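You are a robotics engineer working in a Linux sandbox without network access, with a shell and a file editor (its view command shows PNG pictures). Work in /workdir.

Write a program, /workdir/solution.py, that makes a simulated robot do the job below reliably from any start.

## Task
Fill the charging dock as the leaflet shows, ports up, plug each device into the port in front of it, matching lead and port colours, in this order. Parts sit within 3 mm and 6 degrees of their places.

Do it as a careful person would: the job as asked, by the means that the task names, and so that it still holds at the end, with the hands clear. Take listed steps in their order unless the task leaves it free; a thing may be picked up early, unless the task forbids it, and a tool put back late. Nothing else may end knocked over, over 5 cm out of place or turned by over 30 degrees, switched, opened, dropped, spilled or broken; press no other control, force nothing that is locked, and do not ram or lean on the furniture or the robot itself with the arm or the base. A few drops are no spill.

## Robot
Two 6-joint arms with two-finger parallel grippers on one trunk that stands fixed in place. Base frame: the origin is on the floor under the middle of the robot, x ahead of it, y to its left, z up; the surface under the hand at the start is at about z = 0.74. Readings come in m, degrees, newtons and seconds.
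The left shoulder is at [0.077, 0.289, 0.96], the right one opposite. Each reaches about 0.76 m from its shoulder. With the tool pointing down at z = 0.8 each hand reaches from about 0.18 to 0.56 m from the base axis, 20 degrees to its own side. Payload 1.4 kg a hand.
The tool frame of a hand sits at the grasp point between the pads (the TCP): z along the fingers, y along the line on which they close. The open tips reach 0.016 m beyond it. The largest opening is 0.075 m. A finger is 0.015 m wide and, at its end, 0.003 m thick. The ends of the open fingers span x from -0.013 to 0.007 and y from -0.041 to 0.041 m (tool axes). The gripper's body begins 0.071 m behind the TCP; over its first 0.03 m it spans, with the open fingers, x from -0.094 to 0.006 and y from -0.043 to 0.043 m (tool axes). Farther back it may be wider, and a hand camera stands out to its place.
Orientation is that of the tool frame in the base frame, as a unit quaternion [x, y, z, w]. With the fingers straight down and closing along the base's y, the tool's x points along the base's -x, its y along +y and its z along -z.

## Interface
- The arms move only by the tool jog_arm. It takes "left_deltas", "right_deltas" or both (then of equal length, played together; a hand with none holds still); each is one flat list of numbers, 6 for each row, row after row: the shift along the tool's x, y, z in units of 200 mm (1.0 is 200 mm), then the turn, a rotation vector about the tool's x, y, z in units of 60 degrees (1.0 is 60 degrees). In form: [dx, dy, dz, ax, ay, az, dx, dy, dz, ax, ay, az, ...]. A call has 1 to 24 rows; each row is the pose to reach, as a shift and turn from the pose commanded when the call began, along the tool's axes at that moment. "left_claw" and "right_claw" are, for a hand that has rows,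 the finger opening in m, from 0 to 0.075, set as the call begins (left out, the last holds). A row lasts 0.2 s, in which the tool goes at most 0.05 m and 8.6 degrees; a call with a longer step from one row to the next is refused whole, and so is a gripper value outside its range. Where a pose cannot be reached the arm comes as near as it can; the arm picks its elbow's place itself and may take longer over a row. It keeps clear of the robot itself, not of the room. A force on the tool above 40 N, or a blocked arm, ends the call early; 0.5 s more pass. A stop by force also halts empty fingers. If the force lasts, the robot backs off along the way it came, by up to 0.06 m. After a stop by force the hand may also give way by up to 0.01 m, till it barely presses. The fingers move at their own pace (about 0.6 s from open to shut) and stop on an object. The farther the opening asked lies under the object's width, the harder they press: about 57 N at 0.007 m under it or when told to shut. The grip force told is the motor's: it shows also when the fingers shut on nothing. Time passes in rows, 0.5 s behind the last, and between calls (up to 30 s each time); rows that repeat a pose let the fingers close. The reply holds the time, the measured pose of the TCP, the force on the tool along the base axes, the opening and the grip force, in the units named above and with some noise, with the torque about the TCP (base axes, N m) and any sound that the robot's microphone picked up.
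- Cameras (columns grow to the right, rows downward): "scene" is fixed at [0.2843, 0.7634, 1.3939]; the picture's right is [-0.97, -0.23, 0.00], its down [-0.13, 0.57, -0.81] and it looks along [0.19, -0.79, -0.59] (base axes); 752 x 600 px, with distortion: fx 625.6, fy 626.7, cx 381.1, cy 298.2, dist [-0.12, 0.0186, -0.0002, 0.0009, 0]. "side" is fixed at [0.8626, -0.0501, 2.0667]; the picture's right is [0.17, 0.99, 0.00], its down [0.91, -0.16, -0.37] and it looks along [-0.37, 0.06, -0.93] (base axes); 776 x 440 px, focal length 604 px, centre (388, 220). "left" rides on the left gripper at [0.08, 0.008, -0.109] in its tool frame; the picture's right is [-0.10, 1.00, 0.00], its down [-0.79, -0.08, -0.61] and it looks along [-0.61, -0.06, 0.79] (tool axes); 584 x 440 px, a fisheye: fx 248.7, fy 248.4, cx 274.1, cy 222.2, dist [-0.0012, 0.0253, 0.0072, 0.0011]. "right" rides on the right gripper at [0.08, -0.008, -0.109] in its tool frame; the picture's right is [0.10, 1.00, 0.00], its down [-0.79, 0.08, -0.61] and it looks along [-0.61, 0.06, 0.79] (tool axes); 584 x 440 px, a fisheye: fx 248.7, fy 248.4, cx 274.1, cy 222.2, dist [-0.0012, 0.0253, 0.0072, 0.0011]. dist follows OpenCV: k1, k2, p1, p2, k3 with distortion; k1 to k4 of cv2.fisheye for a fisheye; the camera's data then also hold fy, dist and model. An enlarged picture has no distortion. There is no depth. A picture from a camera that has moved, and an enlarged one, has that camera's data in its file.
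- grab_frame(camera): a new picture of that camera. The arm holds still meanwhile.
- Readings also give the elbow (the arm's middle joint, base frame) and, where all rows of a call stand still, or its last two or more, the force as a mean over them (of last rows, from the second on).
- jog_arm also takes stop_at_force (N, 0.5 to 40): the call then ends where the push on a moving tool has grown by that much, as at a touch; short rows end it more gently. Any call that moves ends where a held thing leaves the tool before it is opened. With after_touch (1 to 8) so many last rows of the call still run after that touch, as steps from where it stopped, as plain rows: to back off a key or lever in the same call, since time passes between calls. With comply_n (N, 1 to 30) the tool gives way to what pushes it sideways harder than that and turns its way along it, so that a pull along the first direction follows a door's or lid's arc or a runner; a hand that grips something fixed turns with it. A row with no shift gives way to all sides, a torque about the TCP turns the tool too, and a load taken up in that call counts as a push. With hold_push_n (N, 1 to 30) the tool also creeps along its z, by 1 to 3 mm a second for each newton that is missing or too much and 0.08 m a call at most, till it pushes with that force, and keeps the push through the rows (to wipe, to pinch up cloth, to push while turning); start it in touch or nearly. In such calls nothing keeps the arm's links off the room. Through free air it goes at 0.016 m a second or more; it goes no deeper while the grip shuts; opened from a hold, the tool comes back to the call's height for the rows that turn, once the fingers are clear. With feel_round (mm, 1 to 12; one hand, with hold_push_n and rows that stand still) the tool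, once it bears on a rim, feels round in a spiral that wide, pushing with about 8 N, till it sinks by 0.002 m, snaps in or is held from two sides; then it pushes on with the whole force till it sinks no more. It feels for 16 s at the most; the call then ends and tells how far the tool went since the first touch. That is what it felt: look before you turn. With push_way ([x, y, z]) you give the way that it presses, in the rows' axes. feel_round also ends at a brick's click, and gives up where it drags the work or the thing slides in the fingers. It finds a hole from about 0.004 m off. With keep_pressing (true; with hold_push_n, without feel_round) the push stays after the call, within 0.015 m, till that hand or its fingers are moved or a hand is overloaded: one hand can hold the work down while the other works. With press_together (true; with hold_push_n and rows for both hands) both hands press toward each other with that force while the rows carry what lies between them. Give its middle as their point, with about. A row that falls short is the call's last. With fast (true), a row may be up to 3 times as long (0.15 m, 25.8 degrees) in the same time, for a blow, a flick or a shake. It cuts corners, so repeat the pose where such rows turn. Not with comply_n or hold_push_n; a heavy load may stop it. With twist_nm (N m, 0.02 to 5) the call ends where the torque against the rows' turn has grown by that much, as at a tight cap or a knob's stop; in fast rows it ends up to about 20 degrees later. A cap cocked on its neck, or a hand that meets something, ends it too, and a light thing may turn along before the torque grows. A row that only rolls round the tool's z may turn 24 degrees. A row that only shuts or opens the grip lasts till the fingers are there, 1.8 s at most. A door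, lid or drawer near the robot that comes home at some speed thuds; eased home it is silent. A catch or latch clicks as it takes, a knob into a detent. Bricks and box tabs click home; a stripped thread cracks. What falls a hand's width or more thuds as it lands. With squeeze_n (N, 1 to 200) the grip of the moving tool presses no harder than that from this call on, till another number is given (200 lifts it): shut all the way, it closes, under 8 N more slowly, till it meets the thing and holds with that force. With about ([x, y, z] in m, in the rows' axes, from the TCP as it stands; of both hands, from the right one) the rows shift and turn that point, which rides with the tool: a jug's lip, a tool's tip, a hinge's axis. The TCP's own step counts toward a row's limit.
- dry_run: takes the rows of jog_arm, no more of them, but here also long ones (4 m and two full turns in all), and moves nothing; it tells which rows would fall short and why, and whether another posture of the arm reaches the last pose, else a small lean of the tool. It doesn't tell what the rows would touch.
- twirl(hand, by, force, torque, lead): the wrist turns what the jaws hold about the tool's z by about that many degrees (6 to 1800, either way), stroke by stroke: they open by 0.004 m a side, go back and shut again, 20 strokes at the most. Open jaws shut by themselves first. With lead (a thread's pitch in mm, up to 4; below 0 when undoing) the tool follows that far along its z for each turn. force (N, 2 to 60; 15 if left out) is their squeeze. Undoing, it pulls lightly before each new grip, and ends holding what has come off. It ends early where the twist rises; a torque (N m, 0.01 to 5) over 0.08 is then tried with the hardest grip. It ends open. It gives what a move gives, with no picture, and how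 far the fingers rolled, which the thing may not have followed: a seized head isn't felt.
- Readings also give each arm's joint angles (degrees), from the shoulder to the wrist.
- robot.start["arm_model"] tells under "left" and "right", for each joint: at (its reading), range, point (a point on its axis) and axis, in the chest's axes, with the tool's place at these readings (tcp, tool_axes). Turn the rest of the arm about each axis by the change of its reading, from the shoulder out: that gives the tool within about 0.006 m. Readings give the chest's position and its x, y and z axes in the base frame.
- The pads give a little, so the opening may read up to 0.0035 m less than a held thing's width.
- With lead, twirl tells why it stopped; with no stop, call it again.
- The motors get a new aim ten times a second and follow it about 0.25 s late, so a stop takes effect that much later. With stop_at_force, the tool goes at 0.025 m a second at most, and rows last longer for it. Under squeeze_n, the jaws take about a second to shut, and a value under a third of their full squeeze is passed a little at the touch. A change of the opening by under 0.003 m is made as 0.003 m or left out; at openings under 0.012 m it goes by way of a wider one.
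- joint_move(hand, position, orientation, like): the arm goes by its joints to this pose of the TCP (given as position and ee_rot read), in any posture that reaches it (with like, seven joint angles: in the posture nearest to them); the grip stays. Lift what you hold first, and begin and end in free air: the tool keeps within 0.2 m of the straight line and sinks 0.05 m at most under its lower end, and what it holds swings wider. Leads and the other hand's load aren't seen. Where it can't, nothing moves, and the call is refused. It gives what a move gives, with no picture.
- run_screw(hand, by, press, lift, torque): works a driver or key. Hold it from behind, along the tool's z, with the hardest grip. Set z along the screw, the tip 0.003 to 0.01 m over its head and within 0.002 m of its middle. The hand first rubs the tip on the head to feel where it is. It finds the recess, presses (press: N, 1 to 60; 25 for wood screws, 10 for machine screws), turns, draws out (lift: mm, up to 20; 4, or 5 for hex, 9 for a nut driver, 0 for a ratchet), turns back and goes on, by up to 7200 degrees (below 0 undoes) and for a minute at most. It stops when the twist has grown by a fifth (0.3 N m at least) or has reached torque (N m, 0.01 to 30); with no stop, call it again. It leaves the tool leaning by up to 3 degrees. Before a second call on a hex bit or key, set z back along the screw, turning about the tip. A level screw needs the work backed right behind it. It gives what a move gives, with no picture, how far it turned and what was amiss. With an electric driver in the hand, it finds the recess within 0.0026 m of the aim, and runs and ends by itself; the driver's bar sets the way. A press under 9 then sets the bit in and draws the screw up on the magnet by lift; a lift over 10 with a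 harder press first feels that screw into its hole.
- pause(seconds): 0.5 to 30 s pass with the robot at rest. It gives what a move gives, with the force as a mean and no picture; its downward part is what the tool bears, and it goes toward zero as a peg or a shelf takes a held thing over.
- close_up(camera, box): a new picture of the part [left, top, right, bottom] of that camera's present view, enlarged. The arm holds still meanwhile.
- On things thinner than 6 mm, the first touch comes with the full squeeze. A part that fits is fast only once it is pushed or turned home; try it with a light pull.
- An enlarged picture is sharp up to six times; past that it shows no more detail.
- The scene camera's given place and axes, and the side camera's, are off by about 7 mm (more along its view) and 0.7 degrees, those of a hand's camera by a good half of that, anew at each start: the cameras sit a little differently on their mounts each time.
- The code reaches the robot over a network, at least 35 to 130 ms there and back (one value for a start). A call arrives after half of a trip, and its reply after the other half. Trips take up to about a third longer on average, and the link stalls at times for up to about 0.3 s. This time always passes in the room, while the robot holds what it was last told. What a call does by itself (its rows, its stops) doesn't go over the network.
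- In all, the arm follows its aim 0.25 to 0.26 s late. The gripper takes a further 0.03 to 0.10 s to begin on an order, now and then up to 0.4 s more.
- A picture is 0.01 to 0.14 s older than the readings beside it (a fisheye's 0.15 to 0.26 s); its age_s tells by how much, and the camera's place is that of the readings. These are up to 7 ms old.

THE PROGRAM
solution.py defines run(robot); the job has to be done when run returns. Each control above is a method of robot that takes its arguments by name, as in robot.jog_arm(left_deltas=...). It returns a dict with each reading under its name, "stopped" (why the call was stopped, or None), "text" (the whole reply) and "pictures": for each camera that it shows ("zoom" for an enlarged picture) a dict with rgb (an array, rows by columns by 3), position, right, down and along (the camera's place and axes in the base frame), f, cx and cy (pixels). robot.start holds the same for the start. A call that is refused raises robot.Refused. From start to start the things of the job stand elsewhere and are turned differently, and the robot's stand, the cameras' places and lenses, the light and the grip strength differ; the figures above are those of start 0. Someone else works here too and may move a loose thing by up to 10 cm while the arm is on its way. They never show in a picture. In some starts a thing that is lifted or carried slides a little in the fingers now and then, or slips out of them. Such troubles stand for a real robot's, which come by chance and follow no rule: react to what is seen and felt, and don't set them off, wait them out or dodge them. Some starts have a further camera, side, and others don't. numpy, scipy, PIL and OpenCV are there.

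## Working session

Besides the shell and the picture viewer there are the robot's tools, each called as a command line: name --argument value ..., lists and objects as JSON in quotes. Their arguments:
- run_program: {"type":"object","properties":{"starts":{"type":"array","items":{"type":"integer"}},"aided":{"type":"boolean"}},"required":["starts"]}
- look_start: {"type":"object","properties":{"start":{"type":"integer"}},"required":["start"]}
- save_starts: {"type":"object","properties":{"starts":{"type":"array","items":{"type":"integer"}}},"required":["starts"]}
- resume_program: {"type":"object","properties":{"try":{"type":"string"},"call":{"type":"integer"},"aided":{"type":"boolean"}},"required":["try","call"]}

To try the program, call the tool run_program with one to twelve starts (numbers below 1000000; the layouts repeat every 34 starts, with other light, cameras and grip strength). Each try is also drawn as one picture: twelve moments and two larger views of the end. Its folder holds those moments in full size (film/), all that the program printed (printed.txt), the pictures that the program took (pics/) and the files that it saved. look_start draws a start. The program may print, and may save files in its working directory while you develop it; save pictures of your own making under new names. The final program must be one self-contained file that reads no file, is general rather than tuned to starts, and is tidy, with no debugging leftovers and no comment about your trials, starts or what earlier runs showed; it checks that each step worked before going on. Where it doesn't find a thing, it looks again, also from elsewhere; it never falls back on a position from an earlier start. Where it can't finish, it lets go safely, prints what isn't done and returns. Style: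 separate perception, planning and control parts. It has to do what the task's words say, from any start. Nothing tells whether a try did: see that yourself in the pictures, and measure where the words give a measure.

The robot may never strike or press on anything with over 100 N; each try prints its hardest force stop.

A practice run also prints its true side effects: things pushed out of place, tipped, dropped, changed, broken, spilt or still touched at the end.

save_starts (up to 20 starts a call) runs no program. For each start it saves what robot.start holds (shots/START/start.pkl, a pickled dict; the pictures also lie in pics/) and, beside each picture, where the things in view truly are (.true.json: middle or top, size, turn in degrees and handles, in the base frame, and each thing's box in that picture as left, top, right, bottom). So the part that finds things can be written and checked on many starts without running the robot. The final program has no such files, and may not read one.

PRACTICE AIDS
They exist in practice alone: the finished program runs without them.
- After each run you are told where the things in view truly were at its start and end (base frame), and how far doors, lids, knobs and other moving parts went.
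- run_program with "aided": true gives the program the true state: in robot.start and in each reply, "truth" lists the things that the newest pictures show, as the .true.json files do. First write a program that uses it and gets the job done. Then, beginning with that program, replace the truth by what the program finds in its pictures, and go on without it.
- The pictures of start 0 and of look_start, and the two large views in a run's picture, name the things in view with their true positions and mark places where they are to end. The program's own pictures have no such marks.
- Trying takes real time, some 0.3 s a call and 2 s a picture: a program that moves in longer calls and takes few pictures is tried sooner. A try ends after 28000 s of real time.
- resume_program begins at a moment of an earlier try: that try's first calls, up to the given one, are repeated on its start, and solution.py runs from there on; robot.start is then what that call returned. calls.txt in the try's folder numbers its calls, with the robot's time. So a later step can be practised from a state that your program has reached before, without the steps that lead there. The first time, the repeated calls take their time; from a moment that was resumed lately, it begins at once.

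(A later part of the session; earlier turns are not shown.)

```bash
cd /workdir && cat src/72_eyes.py
```

```text
# ======================================================================
# Control: looking
# ======================================================================

KINDRED = {"grey": "white"}
DOCK_PATTERN = lattice((-0.06, 0.05), (-0.11, 0.11), [0])


class FixedCamera:
    """A camera of the room."""

    def __init__(self, robot, name, arms):
        self.robot, self.name, self.arms = robot, name, arms
        self.lens = View(robot.start["pictures"][name])
        self.error = np.eye(4)

    def posed(self, picture):
        view = View(picture, self.lens.table)
        view.frame = self.error @ view.told
        view.blockers = self.ready().blockers
        return view

    def ready(self):
        """The camera as it is now, for telling what it would see."""
        self.lens.frame = self.error @ self.lens.told
        self.lens.blockers = [solid for arm in self.arms for solid in arm.solids()]
        return self.lens

    def glance(self):
        return self.posed(self.robot.grab_frame(camera=self.name)["pictures"][self.name])

    def look(self, points, margin=6):
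        box = self.ready().box_around(points, margin)
        return self.posed(self.robot.close_up(camera=self.name, box=box)["pictures"]["zoom"])

    def register(self, dock):
        """Corrects the camera's pose by the dock."""
        view = self.look(apply(dock, DOCK_PATTERN), 25)
        model = DOCK_EDGES.placed(inverse(view.frame) @ dock)
        seen = search_dock(view)[1]
        start = view.frame if seen is None else seen @ inverse(dock) @ view.frame
        fit = fit_pose([view], lambda *_: model, view.frame, spreads([8, 8, 12], 1.0), (7 * MM, *FINE_REACHES), start)
        print("register", self.name, fit.support, gap(view.frame, fit.frame) * U)
        if fit.support > 0.35:
            self.error = view.frame @ inverse(fit.frame) @ self.error


class Eyes:
    """Brings cameras to bear on things, and keeps them calibrated."""

    def __init__(self, robot, arms, scene):
        self.arms, self.scene = arms, scene
        self.fixed = [FixedCamera(robot, name, arms) for name in ("scene", "side") if name in robot.start["pictures"]]

    def park(self, arm):
        rest = pose((0.24, arm.chain.side * 0.52, 0.99), hand_rotation(arm.chain.side * 30, 10))
        if apart(arm.tool, rest)[0] > 0.04:
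            if not self.scene.surveyed:
                arm.rise(self.scene.obstacles())
            arm.travel(rest, self.scene.obstacles())

    def call(self, arm):
        """Clears the table for one arm."""
        for other in self.arms:
            if other is not arm:
                self.park(other)

    def dock_in(self, view):
        """The dock's fit in a view, without any guess."""
        score, frame = search_dock(view)
        if score < 0.9:
            return Fit(frame, np.zeros((6, 6)), 0.0, 0)
        return fit_pose([view], lambda *_: DOCK_EDGES, frame, spreads([15, 15, 1], [0.3, 0.3, 4]), (6 * MM, *FINE_REACHES[:3]))

    def find_dock(self):
        def views():
            yield from (camera.glance() for camera in self.fixed)
            for arm, y in itertools.product(self.arms[::-1], (-0.1, 0.1, -0.3)):
                yield from (arm.glance() for _ in self.tour(arm, np.array([0.48, y, TABLE_Z]), (0.3, 0.42), 50, 1))

        for view in views():
            fit = self.dock_in(view)
            if fit.support > 0.5:
                self.scene.set_dock(flat_pose(*fit.frame[:2, 3], TABLE_Z + DOCK_SIZE[2], yaw_of(fit.frame)))
                return
        raise Setback("the dock is nowhere to be seen")

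    def tour(self, arm, target, distances, elevation, count, subject=()):
        """Brings a hand's camera to look at a point, time after time, from sides that differ as much as they can."""
        obstacles = self.scene.obstacles()
        tools = arm.planner.viewpoints(target, distances, obstacles, arm.opening, elevation)
        eyes = (tools @ arm.calibration.mount)[:, :3, 3]
        clear = in_sight(target, eyes, self.scene.solids(*subject), -MM)
        if not clear.any():
            return
        self.call(arm)
        tools, sights = tools[clear], unit(eyes[clear] - target)
        angles = arm.chain.solve(tools)[0] * Planner.EFFORT
        effort = lambda: np.linalg.norm(angles - arm.chain.solve(arm.tool)[0] * Planner.EFFORT, axis=-1)
        traits = np.c_[sights, angles / 120]
        chosen = [np.argmin(effort() / 400 - sights[:, 2])]
        while len(chosen) < min(count, len(tools)):
            chosen.append(np.linalg.norm(traits[:, None] - traits[chosen], axis=-1).min(1).argmax())
        while chosen:
            tool = tools[chosen.pop(0)]
            if arm.planner.slack(tool) > 2:
                arm.travel(tool, obstacles)
                yield
            chosen.sort(key=effort().__getitem__)

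    def seat_camera(self, arm):
        """Measures how the camera sits on the hand, by the fingers."""
        for opening in (0.02, WIDE_OPEN):
            arm.set_fingers(opening)
            view = arm.look(apply(arm.tool, lattice([0.007], np.array([-1, 1]) * (opening / 2 + 0.012), (0.02, -0.035))))
            view.frame, view.blockers = np.eye(4), []
            fit = fit_pose([view], lambda *_: finger_edges(arm.opening), inverse(arm.calibration.mount),
                           spreads(5, 0.6), (8 * MM, 6 * MM, *FINE_REACHES))
            if fit.support > 0.6:
                carry = adjoint(inverse(fit.frame))
                arm.calibration.add_seat(inverse(fit.frame), carry.T @ fit.information @ carry)

    def sight_dock(self, arm):
        """Learns where the hand truly is from one picture of the dock."""
        dock = self.scene.dock
        view = arm.look(apply(dock, DOCK_PATTERN), 15)
        starts = (search_dock(view, rise * MM)[1] for rise in (0, 10, -10, 20, -20))
        for start in itertools.chain([dock], starts):
            fit = fit_pose([view], lambda *_: DOCK_EDGES, dock, spreads(30, 8), (6 * MM, *FINE_REACHES), start)
            if fit.support > 0.62:
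                print("sight", round(fit.support, 2), gap(dock, fit.frame) * U)
                arm.calibration.add_sighting(arm.reading, dock @ inverse(fit.frame) @ view.frame, dock, fit.information)
                return
        print("sight failed")

    def calibrate(self, arm):
        self.seat_camera(arm)
        target = self.scene.dock[:3, 3] + 0.02 * Z + 0.04 * arm.chain.side * Y
        for count in (8, 4, 4):
            for _ in self.tour(arm, target, (0.22, 0.34), 30, count):
                self.sight_dock(arm)
            if len(arm.calibration.sightings) >= 6:
                return
        raise Setback(f"the {arm.name} hand's camera does not make out the dock")

    def overview(self, arms):
        """Wide pictures from above of the table before some arms."""
        views = []
        for arm in sorted(arms, key=lambda arm: abs(arm.tool[1, 3])):
            arm.rise(self.scene.obstacles())
            for x, y in ((0.36, 0.0), (0.52, 0.1), (0.52, 0.35), (0.33, 0.35)):
                target = np.array([x, y * arm.chain.side, TABLE_Z + 0.04])
                views += [arm.glance() for _ in self.tour(arm, target, (0.28, 0.42), 48, 1, self.scene.parts)]
        self.park(arm)
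        views += [camera.glance() for camera in self.fixed]
        return views

    def evidence(self, views, part):
        others = [other for other in self.scene.parts if other is not part and other.frame is not None]
        tint = part.shape.body.tint
        alike = [other.solid for other in others if KINDRED.get(other.shape.body.tint, other.shape.body.tint) == KINDRED.get(tint, tint)]
        alike += [Solid.box(lead.port.frame @ pose(lead.port.depth * Z), RING_SIZE) for lead in self.scene.leads if lead.colour == tint]
        veils = ("grey", "black") if part is self.scene.rack else ()
        return [Evidence(view, tint, self.scene.solids(part), alike + ROBOT_STAND, veils) for view in views]

    def find_rack(self, views):
        """Finds the rack, and by what stands in it which way round it is."""
        scene = self.scene
        found = search(RACK, self.evidence(views, scene.rack), (*TABLE_AREA[0], TABLE_Z + 6 * MM),
                       (*TABLE_AREA[1], TABLE_Z + RACK.size[2]), STANDING)
        if not found or found[0][0] < 0.15:
            raise Setback("the rack is nowhere to be seen")
        contents = {part: part.place.seat for part in scene.within(scene.rack_slots)}
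        frames = found[0][1] @ HALF_TURNS
        scores = sum((agreement(part.shape, frames @ seat, self.evidence(views, part), 4 * MM)
                      for part, seat in contents.items() if part.shape is not DIVIDER), np.zeros(2))
        members = [(RACK, np.eye(4))] + [(part.shape, seat) for part, seat in contents.items()]

        def model(view, frame):
            solids = [shape.solid(frame @ seat) for shape, seat in members]
            return Edges.join([shape_edges(shape, view, frame @ seat, solids[:k] + solids[k + 1:] + scene.solids()).placed(seat)
                               for k, (shape, seat) in enumerate(members)])

        fit = fit_pose(views, model, frames[scores.argmax()], spreads([8, 8, 0.1], [0.01, 0.01, 3]), (9 * MM, 6 * MM, 4 * MM, 3 * MM))
        print("rack", round(found[0][0], 2), round(fit.support, 2), fit.frame[:3, 3] * 1000, yaw_of(fit.frame))
        scene.set_rack(fit.frame)

    def likely_poses(self, views, part):
        """Searches the whole table for a part, first as it would stand, then in any pose. Gives merits and poses."""
        evidence, shape, found = self.evidence(views, part), part.shape, []
        corners = (*TABLE_AREA[0], TABLE_Z + 3 * MM), (*TABLE_AREA[1], TABLE_Z + shape.size[2])
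        for stances in (STANDING, LYING)[shape is DIVIDER:]:
            for score, frame, _ in search(shape, evidence, *corners, stances, tumbling=stances is LYING):
                fit = fit_part(views, shape, frame, pose(apply(frame, shape.body.centre)), spreads([6, 6, 0.5], [0.3, 0.3, 8]),
                               self.scene.solids(part), WIDE_REACHES[1:4])
                found.append((score + fit.support * min(fit.count / 300, 1), fit.frame))
            found.sort(key=lambda entry: -entry[0])
            if found and found[0][0] > 0.9:
                break
        print("find", shape.name, [(round(f[0], 2), f[1][:3, 3] * 1000) for f in found[:3]])
        return found

    def find(self, views, part):
        for merit, frame in self.likely_poses(views, part)[:4]:
            part.frame = frame
            if (merit > 0.9 and part.standing) or self.confirm(part, 3):
                return
        part.frame = None
        raise Setback(f"the {part.shape.name} is nowhere to be seen")

    def survey(self):
        """Finds the rack and all dividers and devices that are not in the dock."""
        scene = self.scene
        views = self.overview(self.arms)
        loose = [part for part in scene.devices[::-1] + scene.dividers if not part.depth]
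        for part in [scene.rack, *loose, *scene.within(scene.rack_slots)]:
            part.frame = None
        self.find_rack(views)
        for part in loose:
            self.find(views, part)
        for view in views[::-1]:
            scene.note_bare(view)
        scene.surveyed = True

    def close_views(self, target, half_width, count):
        """Close pictures, from above and from several sides, of what lies around a point."""
        for arm in sorted(self.arms, key=lambda arm: arm.chain.side * (0.1 - target[1])):
            around = target + CUBE * (2 * half_width, 2 * half_width, 0.02)
            views = [arm.look(around) for _ in self.tour(arm, target, half_width + np.array([0.13, 0.23]), 52, count, self.scene.plugs)]
            if views:
                return views
        return []

    def identify_plugs(self, lead, spot):
        """Takes a close look at a spot, and tells apart the missing plugs of a lead that are there."""
        views, options = self.close_views(spot, 0.055, 2), []
        for plug in (plug for plug in lead.loose_plugs if plug.frame is None and views):
            options += [(*option, plug) for option in plug_poses(plug.shape, views, self.evidence(views, plug), spot, self.scene.solids())]
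        for merit, frame, plug in sorted(options, key=lambda option: -option[0]):
            others = [other.middle for other, _ in lead.ends if other.frame is not None]
            if merit > 1.0 and plug.frame is None and all(np.linalg.norm(apply(frame, plug.shape.body.centre) - other) > 11 * MM for other in others):
                goal = dict(lead.ends)[plug]
                plug.frame, plug.place = frame, goal if frame[2, 2] > 0.9 and apart(frame, goal.frame)[0] < 9 * MM else None
                print("  plug", plug.shape.name, round(merit, 2), frame[:3, 3] * 1000, frame[:3, 2], frame[2, 0].round(2))
                for view in views: NOTES.append(("fit", view.call, plug.shape.name, frame))

    def find_plugs(self, lead):
        """Searches for a lead's loose plugs: before the dock, then before the right arm, then everywhere."""
        lead.stir()
        sweeps = (lambda: self.close_views(lead.waiting_spot - 0.06 * lead.outward, 0.15, 3),
                  lambda: self.overview(self.arms[1:]), lambda: self.overview(self.arms))
        for sweep in sweeps[not lead.handled:]:
            views, looked_at = sweep(), []
            for view in views[::-1]:
                self.scene.note_bare(view)
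            for spot in blobs(lead.narrow.shape, self.evidence(views, lead.loose_plugs[0]), (*TABLE_AREA[0], TABLE_Z + 4 * MM),
                              (*TABLE_AREA[1], TABLE_Z + 0.07), 5):
                if all(np.linalg.norm(spot - other) > 0.03 for other in looked_at):
                    looked_at.append(spot)
                    print("  spot", lead.colour, spot * 1000)
                    self.identify_plugs(lead, spot)
                if all(plug.frame is not None for plug in lead.loose_plugs):
                    return
        if all(plug.frame is None for plug in lead.loose_plugs):
            raise Setback(f"the {lead.colour} lead is nowhere to be seen")

    def find_cord(self, lead):
        """Points at which a lead's cord lies free on the table behind its loose plugs, and its direction there."""
        behind = [plug.middle + 0.09 * unit(plug.frame[:3, 2] * (1, 1, 0)) for plug in lead.loose_plugs if plug.frame is not None]
        middle = np.r_[np.mean(behind, 0)[:2], TABLE_Z]
        views = self.close_views(middle, 0.11, 3)
        if not views:
            raise Setback(f"the {lead.colour} lead is out of sight")
        points, yaws = cord_points(views, lead.colour, middle - 0.13, middle + 0.13, self.scene.solids())
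        behind_plugs = lead.distance_to_tips(points) > 0.055
        return points[behind_plugs], yaws[behind_plugs]

    def anchored(self, view, place, others, shift_mm):
        return anchor(view, self.scene.landmarks(place, view), others, shift_mm)

    def side_views(self, shape, frame, place):
        """Pictures from those cameras of the room that see a part's lower half and what it is to go into."""
        scene, skin = self.scene, shape.skin()
        points, views = apply(frame, skin), []
        for camera in self.fixed:
            if camera.ready().sees(points[skin[:, 2] < 0.5 * shape.size[2]], scene.solids()).mean() > 0.5:
                view = camera.look(points, 20)
                if self.anchored(view, place, [*scene.solids(place.host), shape.solid(frame)], 2.0):
                    views.append(view)
        return views

    def measure(self, arm, part, shift_mm=6.0):
        """Takes a close look at a part that isn't held, and updates its pose. Tells whether it was seen."""
        scene, shape, place = self.scene, part.shape, part.place
        others = scene.solids(part)
        view = arm.look(apply(part.frame, shape.skin()), 22 if part.depth else 12)
        pivot, prior = pose(part.middle), spreads([shift_mm, shift_mm, 2.5], [0.6, 0.6, shift_mm])
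        slack = prior * 1.5 if place or part.standing else spreads(1.5 * shift_mm, 8)
        if part.is_loose_plug:
            pivot, prior, slack = plug_pivot(shape, part.frame), spreads([4, 4, 0.6], [8, 2, 6]), spreads([5, 5, 0.6], [20, 2, 10])
        elif part.depth and self.anchored(view, place, scene.solids(place.host), min(shift_mm, 4.0)):
            arm.trust(view)
            pivot, prior = place.frame @ pose(place.depth / 2 * Z), spreads([0.6, 0.6, 2.0 if shape.is_plug else 0.4], [2.5, 1.0, 1.0])
            slack = spreads([1, 1, 3], [4, 5, 2])
        fit = best_fit([view], shape, part.frame, pivot, prior, slack, others, 0.62 if part.depth and not shape.is_plug else 0.86)
        share = colour_share([view], shape, fit.frame, others)
        print("  measure", shape.name, round(fit.support, 2), fit.count, round(share, 2), gap(part.frame, fit.frame) * U)
        NOTES.append(("fit", view.call, shape.name, fit.frame))
        if fit.support < (0.72 if share < 0.4 else 0.55) or fit.count < 25:
            return False
        part.frame = port_up(view, shape, fit.frame, others) if shape.has_port else fit.frame
        return True

    def confirm(self, part, looks=1):
        """Measures a part from wherever it can be seen well. Tells whether it is there."""
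        seen, target = 0, apply(part.frame, (0, 0, 0.8 * part.shape.size[2]))
        for arm in sorted(self.arms, key=lambda arm: np.linalg.norm(arm.tool[:3, 3] - target)):
            for _ in self.tour(arm, target, (0.17, 0.3), 35, 3, [part]):
                seen += self.measure(arm, part)
                if seen >= looks:
                    return True
        return seen > 0

    def insist(self, part):
        """It is a setback if a part is not to be seen from anywhere at the place where it should be."""
        if not self.confirm(part):
            part.frame = part.place = None
            raise Setback(f"the {part.shape.name} is not where it was")

    def inspect(self):
        """Looks once more at every plug; one that has come out is forgotten."""
        for lead in self.scene.leads:
            for plug, _ in lead.ends:
                if not self.confirm(plug):
                    print("GONE", plug.shape.name)
                    plug.frame = plug.place = None

    def gauge(self, hold, place=None):
        """Measures how a part sits in the hand and, near a deep place, where the hand is."""
        scene, arm, shape = self.scene, hold.arm, hold.part.shape
        others = scene.solids()
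        views = [arm.look(apply(hold.frame, shape.skin()), 22)]
        if place is not None and place.depth:
            if self.anchored(views[0], place, [*scene.solids(place.host), shape.solid(hold.frame)], 3.0):
                arm.trust(views[0])
            views += self.side_views(shape, hold.frame, place)
        prior = spreads([1.5, 0.4, 1.5], [0.8, 2, 0.8]) if len(views) > 1 else spreads([0.5, 0.4, 0.5], [0.8, 0.6, 0.8])
        fit = best_fit(views, shape, hold.frame, arm.tool @ pose(PAD), prior, spreads([4, 0.5, 4], [1, 9, 1]), others,
                       0.8 if len(views) > 1 else 0.6)
        share = colour_share(views[:1], shape, fit.frame, others)
        print("  gauge", shape.name, len(views), round(fit.support, 2), fit.count, round(share, 2), gap(hold.frame, fit.frame) * U)
        for view in views: NOTES.append(("fit", view.call, shape.name, fit.frame))
        if fit.support < (0.6 if share < 0.35 else 0.45):
            raise Setback(f"the {shape.name} is not in the hand as it should be")
        hold.grip = Grip(inverse(fit.frame) @ arm.tool, hold.grip.width)
        arm.load = replace(arm.load, points=apply(inverse(hold.grip.tool), shape.skin()))
```

```bash
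cd /workdir && cat src/00_head.py src/10_parts.py src/30_dock.py src/32_fingers.py
```

```text
"""Fill the charging dock as its leaflet shows and plug every device in."""
import contextlib
from dataclasses import dataclass, replace
import itertools

import cv2
import numpy as np
from scipy import ndimage
from scipy.sparse.csgraph import dijkstra
from scipy.spatial import ConvexHull
from scipy.spatial.transform import Rotation

MM = 0.001
TABLE_Z = 0.74
X, Y, Z = np.eye(3)


class Setback(Exception):
    """A step did not go as planned; the job takes stock and tries again."""


# ======================================================================
# Geometry. A frame is a 4 x 4 matrix; most helpers also take stacks of them.
# ======================================================================

def unit(v):
    v = np.asarray(v, float)
    return v / np.maximum(np.linalg.norm(v, axis=-1, keepdims=True), 1e-12)


def dot(a, b):
    return np.sum(a * b, axis=-1)


def cross_matrix(vector):
    return np.cross(np.eye(3), np.asarray(vector, float)[..., None, :])


def spin(vector):
    """Rotation matrix of a rotation vector in radians."""
    angle, cross = np.linalg.norm(vector, axis=-1)[..., None, None] / np.pi, cross_matrix(vector)
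    return np.eye(3) + np.sinc(angle) * cross + 0.5 * np.sinc(angle / 2) ** 2 * cross @ cross


def turn(axis, degrees):
    return spin(np.radians(degrees)[..., None] * np.asarray(axis, float))


def pose(position=(0, 0, 0), rotation=np.eye(3)):
    frame = np.zeros(np.broadcast_shapes(np.shape(position)[:-1], np.shape(rotation)[:-2]) + (4, 4))
    frame[..., :3, :3], frame[..., :3, 3], frame[..., 3, 3] = rotation, position, 1
    return frame


def inverse(frame):
    return np.linalg.inv(frame)


def apply(frame, points):
    """Points carried by one frame; a stack of frames gives a stack of point sets."""
    shift = frame[:3, 3] if frame.ndim == 2 else frame[..., None, :3, 3]
    return np.asarray(points, float) @ frame[..., :3, :3].swapaxes(-1, -2) + shift


def shifted(frame, shift):
    """The frame moved along the axes that it is given in."""
    return pose(frame[..., :3, 3] + shift, frame[..., :3, :3])


def nudged(frame, step):
    """The frame shifted and turned about its own axes by a 6-vector."""
    return frame @ pose(step[..., :3], spin(step[..., 3:]))


def gap(frame, other):
    """The 6-vector that nudges one frame onto the other."""
    relative = inverse(frame) @ other
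    return np.concatenate([relative[..., :3, 3], Rotation.from_matrix(relative[..., :3, :3]).as_rotvec()], -1)


def apart(frame, other):
    """Distance in metres and angle in degrees between two frames."""
    step = gap(frame, other)
    return np.linalg.norm(step[..., :3], axis=-1), np.degrees(np.linalg.norm(step[..., 3:], axis=-1))


def adjoint(frame):
    """Carries a 6-vector from a frame's own axes to the axes that the frame is given in."""
    rotation = frame[:3, :3]
    return np.block([[rotation, cross_matrix(frame[:3, 3]) @ rotation], [np.zeros((3, 3)), rotation]])


def line(start, goal, step=10 * MM, degrees=4.0):
    """Frames on the straight way from one frame to another, without the first."""
    distance, angle = apart(start, goal)
    count = int(max(distance / step, angle / degrees)) + 1
    return nudged(start, np.arange(1, count + 1)[:, None] / count * gap(start, goal))


def flat_pose(x, y, z, yaw):
    return pose((x, y, z), turn(Z, yaw))


def yaw_of(frame):
    return heading(frame[:3, 0])


def heading(vector):
    return np.degrees(np.arctan2(vector[..., 1], vector[..., 0]))


def wrap(degrees, period=360.0):
    return (degrees + period / 2) % period - period / 2


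def spreads(shift_mm, turn_degrees):
    """Standard deviations of a 6-vector."""
    return np.r_[np.broadcast_to(shift_mm, 3) * MM, np.radians(np.broadcast_to(turn_degrees, 3))]


def lattice(xs, ys, zs):
    return np.array(list(itertools.product(xs, ys, zs)), float)


CUBE = lattice(*[(-0.5, 0.5)] * 3)


class Solid:
    """A convex body, given by its corners and the planes of its faces."""

    def __init__(self, corners, normals, offsets):
        self.corners, self.normals, self.offsets = corners, normals, offsets

    @staticmethod
    def box(frame, size):
        size = np.asarray(size, float)
        return Solid(CUBE * size, np.vstack([np.eye(3), -np.eye(3)]), np.tile(size / 2, 2)).placed(frame)

    @staticmethod
    def rod(start, end, width):
        along = unit(end - start)
        across = unit(np.cross(along, np.eye(3)[np.abs(along).argmin()]))
        frame = pose((start + end) / 2, np.c_[across, np.cross(along, across), along])
        return Solid.box(frame, (width, width, np.linalg.norm(end - start) + width))

    @staticmethod
    def hull(corners):
        planes = np.unique(ConvexHull(corners).equations.round(6), axis=0)
        return Solid(corners, planes[:, :3], -planes[:, 3])

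    def placed(self, frame):
        normals = self.normals @ frame[:3, :3].T
        return Solid(apply(frame, self.corners), normals, self.offsets + normals @ frame[:3, 3])

    def distance(self, points):
        """How far points lie outside a box; below zero inside."""
        heights = points @ self.normals.T - self.offsets
        return np.linalg.norm(np.maximum(heights, 0), axis=-1) + np.minimum(heights.max(-1), 0)

    def entry(self, eye, points, margin=0.0):
        """At what share of the way from the eye to each point the body, grown by a margin, begins."""
        height = eye @ self.normals.T - self.offsets - margin
        rate = (points - eye) @ self.normals.T
        crossing = -height / np.where(np.abs(rate) < 1e-12, 1e-12, rate)
        enter = np.maximum(np.where(rate < 0, crossing, 0).max(-1), 0)
        return np.where(enter < np.where(rate >= 0, crossing, np.inf).min(-1), enter, np.inf)


def in_sight(eye, points, solids, margin=MM):
    seen = np.ones(points.shape[:-1], bool)
    for solid in solids:
        seen &= solid.entry(eye, points, margin) >= 1
    return seen

# ======================================================================
# The parts, by their own measures
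# ======================================================================
# Dock frame: origin in the middle of the top face, x from the ports to the pockets,
# y toward the red port, z up.

DOCK_SIZE = np.array([140, 260, 36]) * MM
DOCK_SOLIDS = [Solid.box(pose(-DOCK_SIZE[2] / 2 * Z), DOCK_SIZE), Solid.box(pose((0, 0, -0.032)), (0.026, 0.306, 0.008))]
ROW_X = 27 * MM
PORT_X = -43 * MM
SLOT_Y = np.array([112, 56, 0, -56, -112]) * MM
BAY_Y = np.array([84, 28, -28, -84]) * MM
SLOT_SIZE = np.array([56.7, 5.7]) * MM
POCKET_SIZES = np.array([[60.2, 11.3], [59.2, 27.2], [47.2, 18.2], [41.2, 33.2]]) * MM
SLOT_DEPTH, POCKET_DEPTH = 16 * MM, 22 * MM
COLOURS = ("red", "white", "blue", "yellow")
RING_SIZE = np.array([30, 36, 1]) * MM
SOCKET_RIM = np.array([5.2, 11.0]) * MM
CORD_RADIUS, LEAD_LENGTH = 1.75 * MM, 0.38


@dataclass
class Tint:
    """A colour as multiples of the table's red, green and blue, and how far its logarithms stray."""
    ratios: tuple
    hue_spread: float = 0.22
    shade_spread: float = 0.45


TINTS = {
    "table": Tint((1.0, 1.0, 1.0), 0.025), "dock": Tint((0.43, 0.47, 0.58)), "hole": Tint((0.15, 0.16, 0.2)),
    "red": Tint((1.0, 0.38, 0.35), 0.25), "white": Tint((0.98, 1.005, 1.07), 0.033, 0.4),
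    "blue": Tint((0.3, 0.62, 1.25), 0.3), "yellow": Tint((1.15, 1.0, 0.38), 0.25),
    "teal": Tint((0.25, 0.5, 0.55), 0.2), "pink": Tint((0.86, 0.64, 0.72), 0.08),
    "grey": Tint((0.66, 0.675, 0.725), 0.04), "black": Tint((0.17, 0.17, 0.17), 0.3, 0.7),
    "wood": Tint((0.84, 0.71, 0.55), 0.06), "finger": Tint((0.3, 0.3, 0.33)),
}


@dataclass
class Block:
    """A box with rounded edges."""
    centre: np.ndarray
    size: np.ndarray
    rounding: float
    tint: str

    @staticmethod
    def upright(x, y, low, high, rounding, tint):
        """A block on the z axis; measures in millimetres."""
        return Block(np.array([0, 0, low + high]) / 2 * MM, np.array([x, y, high - low]) * MM, rounding * MM, tint)

    def solid(self):
        return Solid.box(pose(self.centre), self.size)


@dataclass(eq=False)
class Shape:
    """A loose part. Its frame sits at the end that goes in first, with the dock's axes when it is in place."""
    name: str
    blocks: list
    has_port: bool = False

    @property
    def body(self):
        return self.blocks[0]

    @property
    def size(self):
        return np.r_[self.body.size[:2], self.body.centre[2] + self.body.size[2] / 2]

    @property
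    def is_plug(self):
        return len(self.blocks) > 1

    @property
    def tip(self):
        """The length of a plug's metal end."""
        return self.blocks[1].size[2]

    @property
    def marks(self):
        """Points that tell a plug's ends apart, each with 1 where the lead's colour shows and 0 where not."""
        if not self.is_plug:
            return np.zeros((0, 4))
        behind = [(0, 0, self.size[2] + z * MM, 1) for z in (2.5, 6, 9.5)]
        return np.array(behind + [(0, 0, z * MM, 0) for z in (-4, -2, 3)])

    def solid(self, frame):
        return Solid.box(frame @ pose(self.size[2] / 2 * Z), self.size)

    def skin(self):
        """Points all over the part's edges and faces."""
        points = lattice(*(np.linspace(-0.5, 0.5, int(extent / (9 * MM)) + 2) for extent in self.size))
        return (points[np.abs(points).max(1) == 0.5] + 0.5 * Z) * self.size


DIVIDER = Shape("divider", [Block.upright(55.5, 4.5, 0, 60, 1.3, "grey")])
RACK = Shape("rack", [Block.upright(80, 219, 0, 20.5, 0.3, "wood")])
RACK_SLOTS = pose(lattice([0], np.arange(-88, 93, 36), [5]) * MM)
DEVICES = (
    Shape("phone", [Block.upright(59, 10, 0, 124, 2, "black")], True),
    Shape("big battery pack", [Block.upright(58, 26, 0, 104, 2.5, "white")], True),
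    Shape("slim battery pack", [Block.upright(46, 17, 0, 92, 2, "pink")], True),
    Shape("speaker", [Block.upright(40, 32, 0, 80, 2.5, "teal")], True),
)
WIDE_PLUGS = tuple(Shape(f"wide {colour} plug", [Block.upright(9, 16.8, 8.7, 34.4, 1.6, colour),
                                                 Block.upright(4.5, 12, 0, 8.7, 0.4, "")]) for colour in COLOURS)
NARROW_PLUGS = tuple(Shape(f"narrow {colour} plug", [Block.upright(7.5, 12.9, 6.5, 32.2, 1.3, colour),
                                                     Block.upright(2.7, 8.4, 0, 6.5, 0.4, "")]) for colour in COLOURS)


# The gripper, in the tool frame: a finger's reach toward -x and its thickness at each z, in millimetres.
FINGER_Z, FINGER_BACK, FINGER_THICKNESS = (-71, -62, -12, 15.5), (-94, -85, -31, -5), (28, 28, 7.7, 3)
FINGER_FRONT = 6
WIDE_OPEN = 0.075
PALM = Solid.box(pose((-0.044, 0, -0.086)), (0.1, 0.1, 0.03))
WRIST_SOLIDS = [Solid.box(pose((-0.044, 0, -0.16)), (0.075, 0.075, 0.13)),
                Solid.box(pose((0.05, 0, -0.118)), (0.11, 0.04, 0.035))]
ROBOT_STAND = [Solid.box(pose((0.05, y, 0.87)), (0.11, 0.11, 0.26)) for y in (-0.3, 0.3)]
ROBOT_STAND.append(Solid.box(pose((-0.02, 0, 0.8)), (0.37, 0.9, 0.2)))


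def finger_section(z, opening, across=2):
    """Points around both fingers at one depth."""
    xs = np.linspace(np.interp(z, FINGER_Z, FINGER_BACK), FINGER_FRONT, across)
    points = lattice(xs, (0, np.interp(z, FINGER_Z, FINGER_THICKNESS)), [z]) * MM + opening / 2 * Y
    return points, points * (1, -1, 1)


def gripper_solids(opening):
    sections = [finger_section(z, opening) for z in FINGER_Z]
    return [PALM] + [Solid.hull(np.vstack([section[side] for section in chosen]))
                     for side in (0, 1) for chosen in (sections[:3], sections[2:])]

# ======================================================================
# Perception: the dock
# ======================================================================

def dock_edges():
    parts = [Edges.rectangle((0, 0, 0), DOCK_SIZE, corner=2 * MM, step=5 * MM)]
    for y in SLOT_Y:
        parts.append(Edges.rectangle((ROW_X, y, 0), SLOT_SIZE, "hole", "dock", MM, 4 * MM))
    for y, size, colour in zip(BAY_Y, POCKET_SIZES, COLOURS):
        parts.append(Edges.rectangle((ROW_X, y, 0), size, "hole", "dock", MM, 4 * MM))
        parts.append(Edges.rectangle((PORT_X, y, 0), RING_SIZE, colour, "dock", 5.5 * MM))
        parts.append(Edges.rectangle((PORT_X, y, 0), (20 * MM, 26 * MM), "dock", colour, 1.5 * MM))
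    return Edges.join(parts)


def rack_edges():
    top = RACK.size[2] * Z
    parts = [Edges.rectangle(top, RACK.size, corner=2 * MM, step=5 * MM)]
    for slot, size in zip(RACK_SLOTS, [(61, 11.5)] + [(58, 7)] * 5):
        parts.append(Edges.rectangle(top + slot[1, 3] * Y, np.array(size) * MM, "hole", "wood", MM, 3 * MM))
    return Edges.join(parts)


DOCK_EDGES, RACK_EDGES = dock_edges(), rack_edges()


def search_dock(view, rise=0.0):
    """Slides the pattern of the port rings over a level view; gives a score and a pose."""
    step, top = 2 * MM, TABLE_Z + DOCK_SIZE[2] + rise
    grid = level_grid((0.15, 0.85), (-0.55, 0.4), top, step)
    pixels = view.project(grid)
    ratios = view.sample(pixels) / view.table
    shown = view.shows(pixels)
    layers = {name: likeness(ratios, name) * shown for name in ("red", "blue", "yellow")}
    layers["white"] = np.clip(ratios.min(-1) - 0.4, 0, 0.6) * shown
    layers["dock"] = likeness(ratios, "dock") * shown
    ring = np.array([(x, y) for x in (-12.5, 12.5) for y in (-12, -4, 4, 12)]
                    + [(x, y) for x in (-6, 6) for y in (-15.5, 15.5)]) * MM
    around = np.array([(-21, 0), (21, 0), (0, -27), (0, 27), (-6, -7), (6, 7)]) * MM
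    size = np.array(grid.shape[:2]) - 160

    def mean_at(name, spots, yaw):
        cells = np.rint(spots @ turn(Z, yaw)[:2, :2].T / step).astype(int) + 80
        return sum(layers[name][i:i + size[0], j:j + size[1]] for i, j in cells) / len(cells)

    best = (0.0, None)
    for yaw in np.arange(-45, 46, 3.0):
        score = sum(np.sqrt(mean_at(name, ring + (PORT_X, y), yaw) * mean_at("dock", around + (PORT_X, y), yaw))
                    * (0.4 if name == "white" else 1.0) for name, y in zip(COLOURS, BAY_Y))
        i, j = np.unravel_index(score.argmax(), score.shape)
        if score[i, j] > best[0]:
            best = (float(score[i, j]), flat_pose(*grid[i + 80, j + 80], yaw))
    return best



def finger_edges(opening):
    """The outline of the fingers as their own camera sees it, in the tool frame."""
    strokes = [([(4.7, 0.1, 15.3), (-5.1, 0, 14.95), (-17.7, 0, 0.9), (-34.7, 1.15, -18)], -Y),
               ([(5.8, 2.9, 15), (6, 7.65, -12.4), (6.2, 14.9, -30)], Y),
               ([(5.4, 0.25, 14.93), (6.2, 2.4, 15.15)], Z)]
    parts = []
    for (corners, across), mirror in itertools.product(strokes, ((1, 1, 1), (1, -1, 1))):
        corners = (np.array(corners) * MM + opening / 2 * Y) * mirror
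        for start, end in zip(corners, corners[1:]):
            trim = 0.1 * (end - start)
            parts.append(Edges.line(start + trim, end - trim, across * mirror, "finger", "table",
                                    np.linalg.norm(end - start) / 14))
    return Edges.join(parts)
```

```bash
cd /workdir && cat src/40_scene.py src/38_leads.py src/58_places.py
```

```text
# ======================================================================
# Perception: what is known of the table
# ======================================================================

UNEXPLORED = Solid.box(pose((0.5, 0, 0.81)), (0.64, 1.2, 0.15))
TABLE_AREA = np.array([(0.17, -0.66), (0.8, 0.62)])


@dataclass(eq=False)
class Place:
    """Where a part can be left: on the table, or `depth` deep in its `host`. A deep place without one is in the dock."""
    seat: np.ndarray
    depth: float = 0.0
    host: "Part" = None
    fee: float = 0.0

    @property
    def frame(self):
        return self.seat if self.host is None else self.host.frame @ self.seat


@dataclass(eq=False)
class Part:
    """A loose thing. It has no frame while it is lost or held, and no place unless it was left in one."""
    shape: Shape
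    frame: np.ndarray = None
    place: Place = None

    @property
    def middle(self):
        return apply(self.frame, self.shape.body.centre)

    @property
    def depth(self):
        return self.place.depth if self.place else 0.0

    @property
    def solid(self):
        return self.shape.solid(self.frame)

    @property
    def standing(self):
        return self.frame is not None and self.frame[2, 2] > 0.9

    @property
    def is_loose_plug(self):
        return self.shape.is_plug and not self.depth

    @property
    def grip_frame(self):
        """The pose to plan a grip on."""
        return squared(self.shape, self.frame) if self.is_loose_plug else self.frame

    def sits_in(self, places):
        """Whether the part is in one of some places, the right way up and all the way down."""
        if self.place not in places or not self.standing:
            return False
        return abs((inverse(self.place.frame) @ self.frame)[2, 3]) < (1.0 if self.shape.is_plug else 3.0) * MM


@dataclass(eq=False)
class Lead:
    """A lead's plugs, and the dock's port and the device's socket that they belong in."""
    wide: Part
    narrow: Part
    port: Place
    socket: Place
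    handled: bool = False
    tugs: int = 0
    attempts: int = 0

    @property
    def colour(self):
        return self.wide.shape.body.tint

    @property
    def ends(self):
        return (self.wide, self.port), (self.narrow, self.socket)

    @property
    def open_ends(self):
        return [(plug, goal) for plug, goal in self.ends if not plug.sits_in([goal])]

    @property
    def loose_plugs(self):
        return [plug for plug in (self.wide, self.narrow) if plug.is_loose_plug]

    @property
    def waiting_spot(self):
        """Where on the table a plug's tip is handiest: toward the right shoulder, with the cord stretched out from the port."""
        port = self.port.frame[:3, 3]
        back = np.clip(port[0] - 0.25, 0.2, 0.26)
        return np.array([port[0] - back, port[1] - np.sqrt(0.28 ** 2 - back ** 2), TABLE_Z])

    @property
    def outward(self):
        return unit((self.waiting_spot - self.port.frame[:3, 3]) * (1, 1, 0))

    def tether(self, plug=None):
        """Where the cord leaves a seated plug, other than the given one; None if there is none."""
        tails = [apply(other.frame, other.shape.size[2] * Z) for other, _ in self.ends if other.depth and other is not plug]
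        return tails[0] if tails else None

    @property
    def tips(self):
        return np.array([plug.frame[:3, 3] for plug in self.loose_plugs if plug.frame is not None])

    def distance_to_tips(self, points):
        return np.linalg.norm(points[:, None] - self.tips, axis=-1).min(1)

    def stir(self):
        """Forgets where the loose plugs were: the cord drags them along."""
        for plug in self.loose_plugs:
            plug.frame = plug.place = None


class Scene:
    """The dock and the parts, in a base frame that is pinned to the dock."""

    def __init__(self):
        self.dock, self.slots, self.pockets, self.leads = None, [], [], []
        self.rack = Part(RACK)
        self.rack_slots = [Place(slot, RACK.size[2] - slot[2, 3], self.rack) for slot in RACK_SLOTS]
        self.dividers = [Part(DIVIDER, None, place) for place in self.rack_slots[1:]]
        self.devices = [Part(DEVICES[0], None, self.rack_slots[0])] + [Part(shape) for shape in DEVICES[1:]]
        self.plugs = []
        self.cells = level_grid(*TABLE_AREA.T, TABLE_Z, 4 * MM)
        self.bare = np.zeros(self.cells.shape[:2], bool)
        self.surveyed = False

    @property
    def parts(self):
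        return [self.rack, *self.dividers, *self.devices, *self.plugs]

    def set_dock(self, frame):
        self.dock = frame
        self.slots, self.pockets, ports = (
            [Place(frame @ pose((x, y, -depth)), depth) for y in ys]
            for x, ys, depth in ((ROW_X, SLOT_Y, SLOT_DEPTH), (ROW_X, BAY_Y, POCKET_DEPTH), (PORT_X, BAY_Y, WIDE_PLUGS[0].tip)))
        for wide, narrow, port, device in zip(WIDE_PLUGS, NARROW_PLUGS, ports, self.devices):
            socket = Place(pose((device.shape.size[2] - narrow.tip) * Z), narrow.tip, device)
            self.leads.append(Lead(Part(wide), Part(narrow), port, socket))
            self.plugs += self.leads[-1].loose_plugs

    def set_rack(self, frame):
        """Puts the rack somewhere, with all that stands in it."""
        self.rack.frame = frame
        for part in self.within(self.rack_slots):
            part.frame = part.place.frame

    def loose_ends(self):
        """What is not done yet."""
        ends = [(part, self.slots) for part in self.dividers]
        ends += [(part, self.pockets[k:k + 1]) for k, part in enumerate(self.devices)]
        ends += [(plug, [goal]) for lead in self.leads for plug, goal in lead.ends]
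        return [part for part, goals in ends if not part.sits_in(goals)]

    def lead_of(self, plug):
        return next(lead for lead in self.leads if plug in (lead.wide, lead.narrow))

    def within(self, places):
        return [part for part in self.parts if part.place in places]

    def empty(self, places):
        return [place for place in places if not any(part.place is place for part in self.parts)]

    def solids(self, *without):
        """Everything of known place, but for some parts."""
        solids = [part.solid for part in self.parts if part.frame is not None and part not in without]
        if self.dock is not None:
            solids += [solid.placed(self.dock) for solid in DOCK_SOLIDS]
        return solids + ROBOT_STAND

    def obstacles(self, *without):
        """What an arm has to keep clear of: till the next survey after a surprise, that is the whole table."""
        return self.solids(*without) + [UNEXPLORED] * (not self.surveyed)

    def landmarks(self, place, view):
        """The edges of what a deep place is in."""
        host = place.host
        if host is None:
            return DOCK_EDGES.placed(self.dock)
        edges = shape_edges(host.shape, view, host.frame)
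        return (Edges.join([edges, RACK_EDGES]) if host is self.rack else edges).placed(host.frame)

    def note_bare(self, view):
        """Keeps track of where nothing lies on the table."""
        ratios = cv2.GaussianBlur(view.image, (0, 0), 0.8) / view.table
        other = np.max([likeness(ratios, name) for name in (*COLOURS, "black")], 0)
        bare = view.sample(view.project(self.cells), (other < 0.1 + 1.5 * likeness(ratios, "table")).astype(np.float32))
        seen = view.sees(self.cells, self.solids())
        self.bare[seen] = bare[seen] > 0.5

    def free_spots(self, part, room):
        """Points of the table with nothing else within some distance."""
        free = self.bare.copy()
        if part.frame is not None:
            free |= part.solid.distance(self.cells + 3 * MM * Z) < 8 * MM
        for solid in self.solids(part):
            free &= solid.distance(self.cells + 3 * MM * Z) > 6 * MM
        spots = ndimage.distance_transform_edt(np.pad(free, 1), 4 * MM)[1:-1, 1:-1] > room
        return self.cells[::7, ::7][spots[::7, ::7]]


# ======================================================================
# Perception: leads
# ======================================================================

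def plug_pivot(shape, frame):
    """A level frame in the middle of a lying plug, with x along its length."""
    return flat_pose(*apply(frame, shape.body.centre), heading(frame[:3, 2]))


def plug_poses(shape, views, evidence, spot, others):
    """Likely poses of a plug near a spot, each with a merit that grows with its colour's and its edges' agreement."""
    low, high = np.maximum(spot - 0.045, (-1, -1, TABLE_Z + 3 * MM)), spot + (0.045, 0.045, 0.025)
    for score, frame, rests in search(shape, evidence, low, high, ROLLING, tumbling=True):
        prior = spreads([2, 2, 1.5], [6, 2 if rests else 5, 5])
        fits = [fit_part([view], shape, frame, plug_pivot(shape, frame), prior, others, FINE_REACHES[1:4]) for view in views]
        yield score + 0.1 * rests + sum(fit.support * fit.count for fit in fits) / max(sum(fit.count for fit in fits), 40), frame


def squared(shape, frame):
    """The pose that closing fingers give a lying plug: rolled flat or on edge, and down on the table if that is near."""
    stance = LYING[int(abs(frame[2, 0]) < 0.84 * abs(frame[2, 1]))]
    pitch = np.degrees(np.arcsin(frame[2, 2]))
    stance = turn(-Y, pitch * (abs(pitch) > 8)) @ stance
    middle = apply(frame, shape.body.centre)
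    level = middle[2] - np.abs(stance[2]) @ shape.body.size / 2
    return resting(shape, stance, middle, heading(frame[:3, 2]), TABLE_Z if level < TABLE_Z + 8 * MM else level)


def cord_filters(yaw):
    """Weights, on a grid of millimetres, that average along a cord and over the strip on either side of it."""
    cells = lattice(range(-13, 14), range(-13, 14), [0]) @ turn(Z, yaw)
    along, across = (cells[:, k].reshape(27, 27) for k in (0, 1))
    bands = [np.clip(half + 0.5 - np.abs(across - middle), 0, 1) * (np.abs(along) < 7.5) for middle, half in ((0, 1), (-7, 2.5), (7, 2.5))]
    return [(band / band.sum()).astype(np.float32) for band in bands]


def cord_points(views, colour, low, high, solids):
    """Points where all views that see them show a cord on the table with room beside it, and its direction there."""
    grid, yaws = level_grid((low[0], high[0]), (low[1], high[1]), TABLE_Z + CORD_RADIUS, MM), np.arange(0, 180, 15.0)
    sharp, weakest, voters = 0.0, 1.0, 0
    for view in views:
        ratios = view.sample(view.project(grid)) / view.table
        own, table = likeness(ratios, colour), likeness(ratios, "table")
        anything = np.max([likeness(ratios, name) for name in (*COLOURS, "black")], 0)
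        own, anything = ((layer / (layer + table + 0.12)).astype(np.float32) for layer in (own, anything))
        ridges = []
        for middle, *sides in map(cord_filters, yaws):
            ridges.append(cv2.filter2D(own, -1, middle) - np.maximum(*(cv2.filter2D(anything, -1, side) for side in sides)))
        seen = ndimage.minimum_filter(np.kron(view.sees(grid[::4, ::4], solids), np.ones((4, 4), bool))[:len(grid), :grid.shape[1]], 13)
        sharp = sharp + np.maximum(ridges, 0) * seen
        weakest = np.minimum(weakest, np.where(seen, ndimage.maximum_filter(np.array(ridges), (3, 5, 5), mode="wrap"), 1))
        voters = voters + seen
    merit = sharp / np.maximum(voters, 1) * (weakest > 0.17) * (voters >= min(2, len(views)))
    best = merit.max(0)
    peaks = (best == ndimage.maximum_filter(best, 5)) & (best > 0.17)
    return grid[peaks], yaws[merit.argmax(0)[peaks]]


def table_places(part, stances, spots, yaws):
    """Places where a part rests on the table."""
    return [Place(frame, fee=1.0) for stance in stances for spot in spots for frame in resting(part.shape, stance, spot, yaws)]


def spots_near(scene, part, point, count):
    """The free spots, handy for the arms, that are nearest to a point and have room for a part."""
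    spots = scene.free_spots(part, part.shape.size[0 if part.standing else 2] / 2 + 14 * MM)
    spots = spots[(spots[:, 0] > 0.24) & (spots[:, 0] < 0.56) & (np.abs(spots[:, 1]) < 0.46)]
    return spots[np.argsort(np.linalg.norm(spots[:, :2] - point, axis=1))[:2 * count:2]]


def stopovers(scene, part, goals):
    """Places where a part can wait for another grip."""
    shape, places = part.shape, []
    if shape.is_plug:
        lead = scene.lead_of(part)
        spots = lead.waiting_spot - 0.02 * lead.outward + lattice((0, 0.03), (0, -0.04, 0.04), [0])
        return [replace(place, fee=1 + abs(skew) / 30) for skew in (0, -25, 25, -55, 55)
                for place in table_places(part, LYING, spots, np.array([heading(-lead.outward) + skew]))]
    if shape is DIVIDER:
        places = scene.empty(scene.slots + scene.rack_slots[1:])
    elif shape is DEVICES[0]:
        places = scene.empty(scene.rack_slots[:1])
    elif shape.has_port:
        places = table_places(part, STANDING, spots_near(scene, part, (0.34, 0), 45), np.arange(0, 180, 45.0))
    if not part.standing:
        places += table_places(part, LYING, spots_near(scene, part, (0.34, 0), 40)[::4], np.arange(0, 360, 30.0))
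    return [place for place in places if place not in goals]


def aside_places(scene, part, points):
    """Places on the table where a device stands well away from some points."""
    spots = spots_near(scene, part, (0.34, 0.3), 200)
    away = np.linalg.norm(spots[:, None, :2] - np.array(points)[:, :2], axis=-1).min(1)
    return table_places(part, STANDING, spots[away > min(0.24, away.max() - 0.04)][:30], np.arange(0, 180, 45.0))


def ways_to_lay(scene, lead, planner, load, tilt, splay):
    """Free ways to lay a hanging lead down toward its port, so that its plugs trail out to the waiting spot.

    The hand keeps its `tilt` if it can, and the angle `splay` that it had to the plugs when the lead still lay.
    """
    paid_out, solids = np.arange(-0.035, load.hanging + 0.02, 8 * MM)[:, None], scene.solids(*lead.loose_plugs)
    options = np.array(list(itertools.product((0, 0.03, 0.06, 0.09), range(-75, 76, 25), (0, -20, 20, -40), (0, 1), (0.02, 0.05))))
    for inset, skew, lean, mirrored, low in options[np.argsort(np.abs(options) @ (60, 0.04, 0.05, 0.3, 20))]:
        rotation = hand_rotation(heading(lead.outward) + (splay if mirrored else -splay) + skew, tilt + lean)
        course = np.maximum(load.hanging - paid_out, low) * Z + (0.03 - inset - np.maximum(paid_out, 0)) * lead.outward
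        tools = pose(lead.waiting_spot + course - rotation @ FINGERTIP.mean(0), rotation)
        if (planner.slack(tools[::-3]).min() > 3 and planner.slack(tools[0]) > 3
                and planner.clearance(tools[:1], solids, PINCH_OPENING, load)[0] > 5 * MM
                and planner.clearance(tools[::-3], solids, PINCH_OPENING).min() > 8 * MM):
            yield tools


def touching(spots, rotations):
    """Tool poses in which the lowest corner of the shut fingertips touches the table at some spots."""
    corners = np.vstack([FINGERTIP + 3 * MM * Y, FINGERTIP - 3 * MM * Y]) @ rotations.swapaxes(1, 2)
    weights = corners[..., 2:] < corners[..., 2:].min(1, keepdims=True) + 0.1 * MM
    return pose(spots * (1, 1, 0) + TABLE_Z * Z - np.sum(weights * corners, 1) / weights.sum(1), rotations)


def tugs(scene, lead, planner, points, yaws):
    """Ways to take a lead by its cord and lay it down anew, the best first: pinch, lift, load and laying."""
    nearest, tether = lead.distance_to_tips(points), lead.tether()
    index, half_turn, tilt = lattice(range(len(points)), (0, 180), (-15, 0, 15, 30, 40, 45, 49)).astype(int).T
    tools = touching(points[index], hand_rotation(yaws[index] + half_turn, tilt))
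    hanging = LEAD_LENGTH - nearest[index] - 0.015 if tether is None else nearest[index] + 0.01
    outward = (points[index] - planner.chain.root) * (1, 1, 0)
    handy = unit(outward) * np.clip(np.linalg.norm(outward, axis=1, keepdims=True), 0.24, 0.57)
    lifted = shifted(tools, handy - outward + (hanging[:, None] + 0.035) * Z)
    slack = np.minimum(planner.slack(tools), planner.slack(lifted))
    room = planner.clearance(shifted(tools, 6 * MM * Z), scene.solids(), PINCH_OPENING)
    splays = heading(lead.tips.mean(0) - points[index]) - yaws[index] - half_turn
    costs = (hanging + 0.02 * np.abs(np.cos(np.radians(splays))) if tether is None else np.abs(hanging - 0.08)) / 0.02
    costs = np.where((slack > 3) & (room > 4 * MM), costs + np.abs(tilt) / 40 + 8 / np.maximum(slack, 1), np.inf)
    for k in np.argsort(costs)[:min(np.isfinite(costs).sum(), 12)]:
        load = replace(NO_LOAD, hanging=hanging[k], tether=tether, leash=LEAD_LENGTH - 0.05 - hanging[k])
        yield from ((tools[k], lifted[k], load, laying) for laying in ways_to_lay(scene, lead, planner, load, tilt[k], splays[k]))


def rakes(scene, lead, planner, points, yaws):
    """Strokes of the shut fingers that draw a far cord closer, the best first."""
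    index, roll, tilt = lattice(range(len(points)), (0, -45, 45, -80, 80), (30, 40, 48, 55, 60)).astype(int).T
    outward = unit((points[index] - planner.chain.root) * (1, 1, 0))
    bearings = heading(outward)
    tools = touching(points[index] + 0.013 * outward, hand_rotation(bearings, tilt) @ turn(Z, roll))
    usable = (np.abs(wrap(yaws[index] - bearings, 180)) > 45) & (planner.slack(tools) > 3) & (points[index, 0] > 0.55)
    for k in np.argsort(tilt / 20 + np.abs(roll) / 90 - lead.distance_to_tips(points)[index] / 0.025):
        stroke = shifted(tools[k], -np.arange(0, 0.085, 0.005)[:, None] * outward[k])
        if usable[k] and planner.clearance(shifted(stroke, 6 * MM * Z), scene.solids(*scene.plugs), 0.0).min() > 4 * MM:
            yield stroke
```

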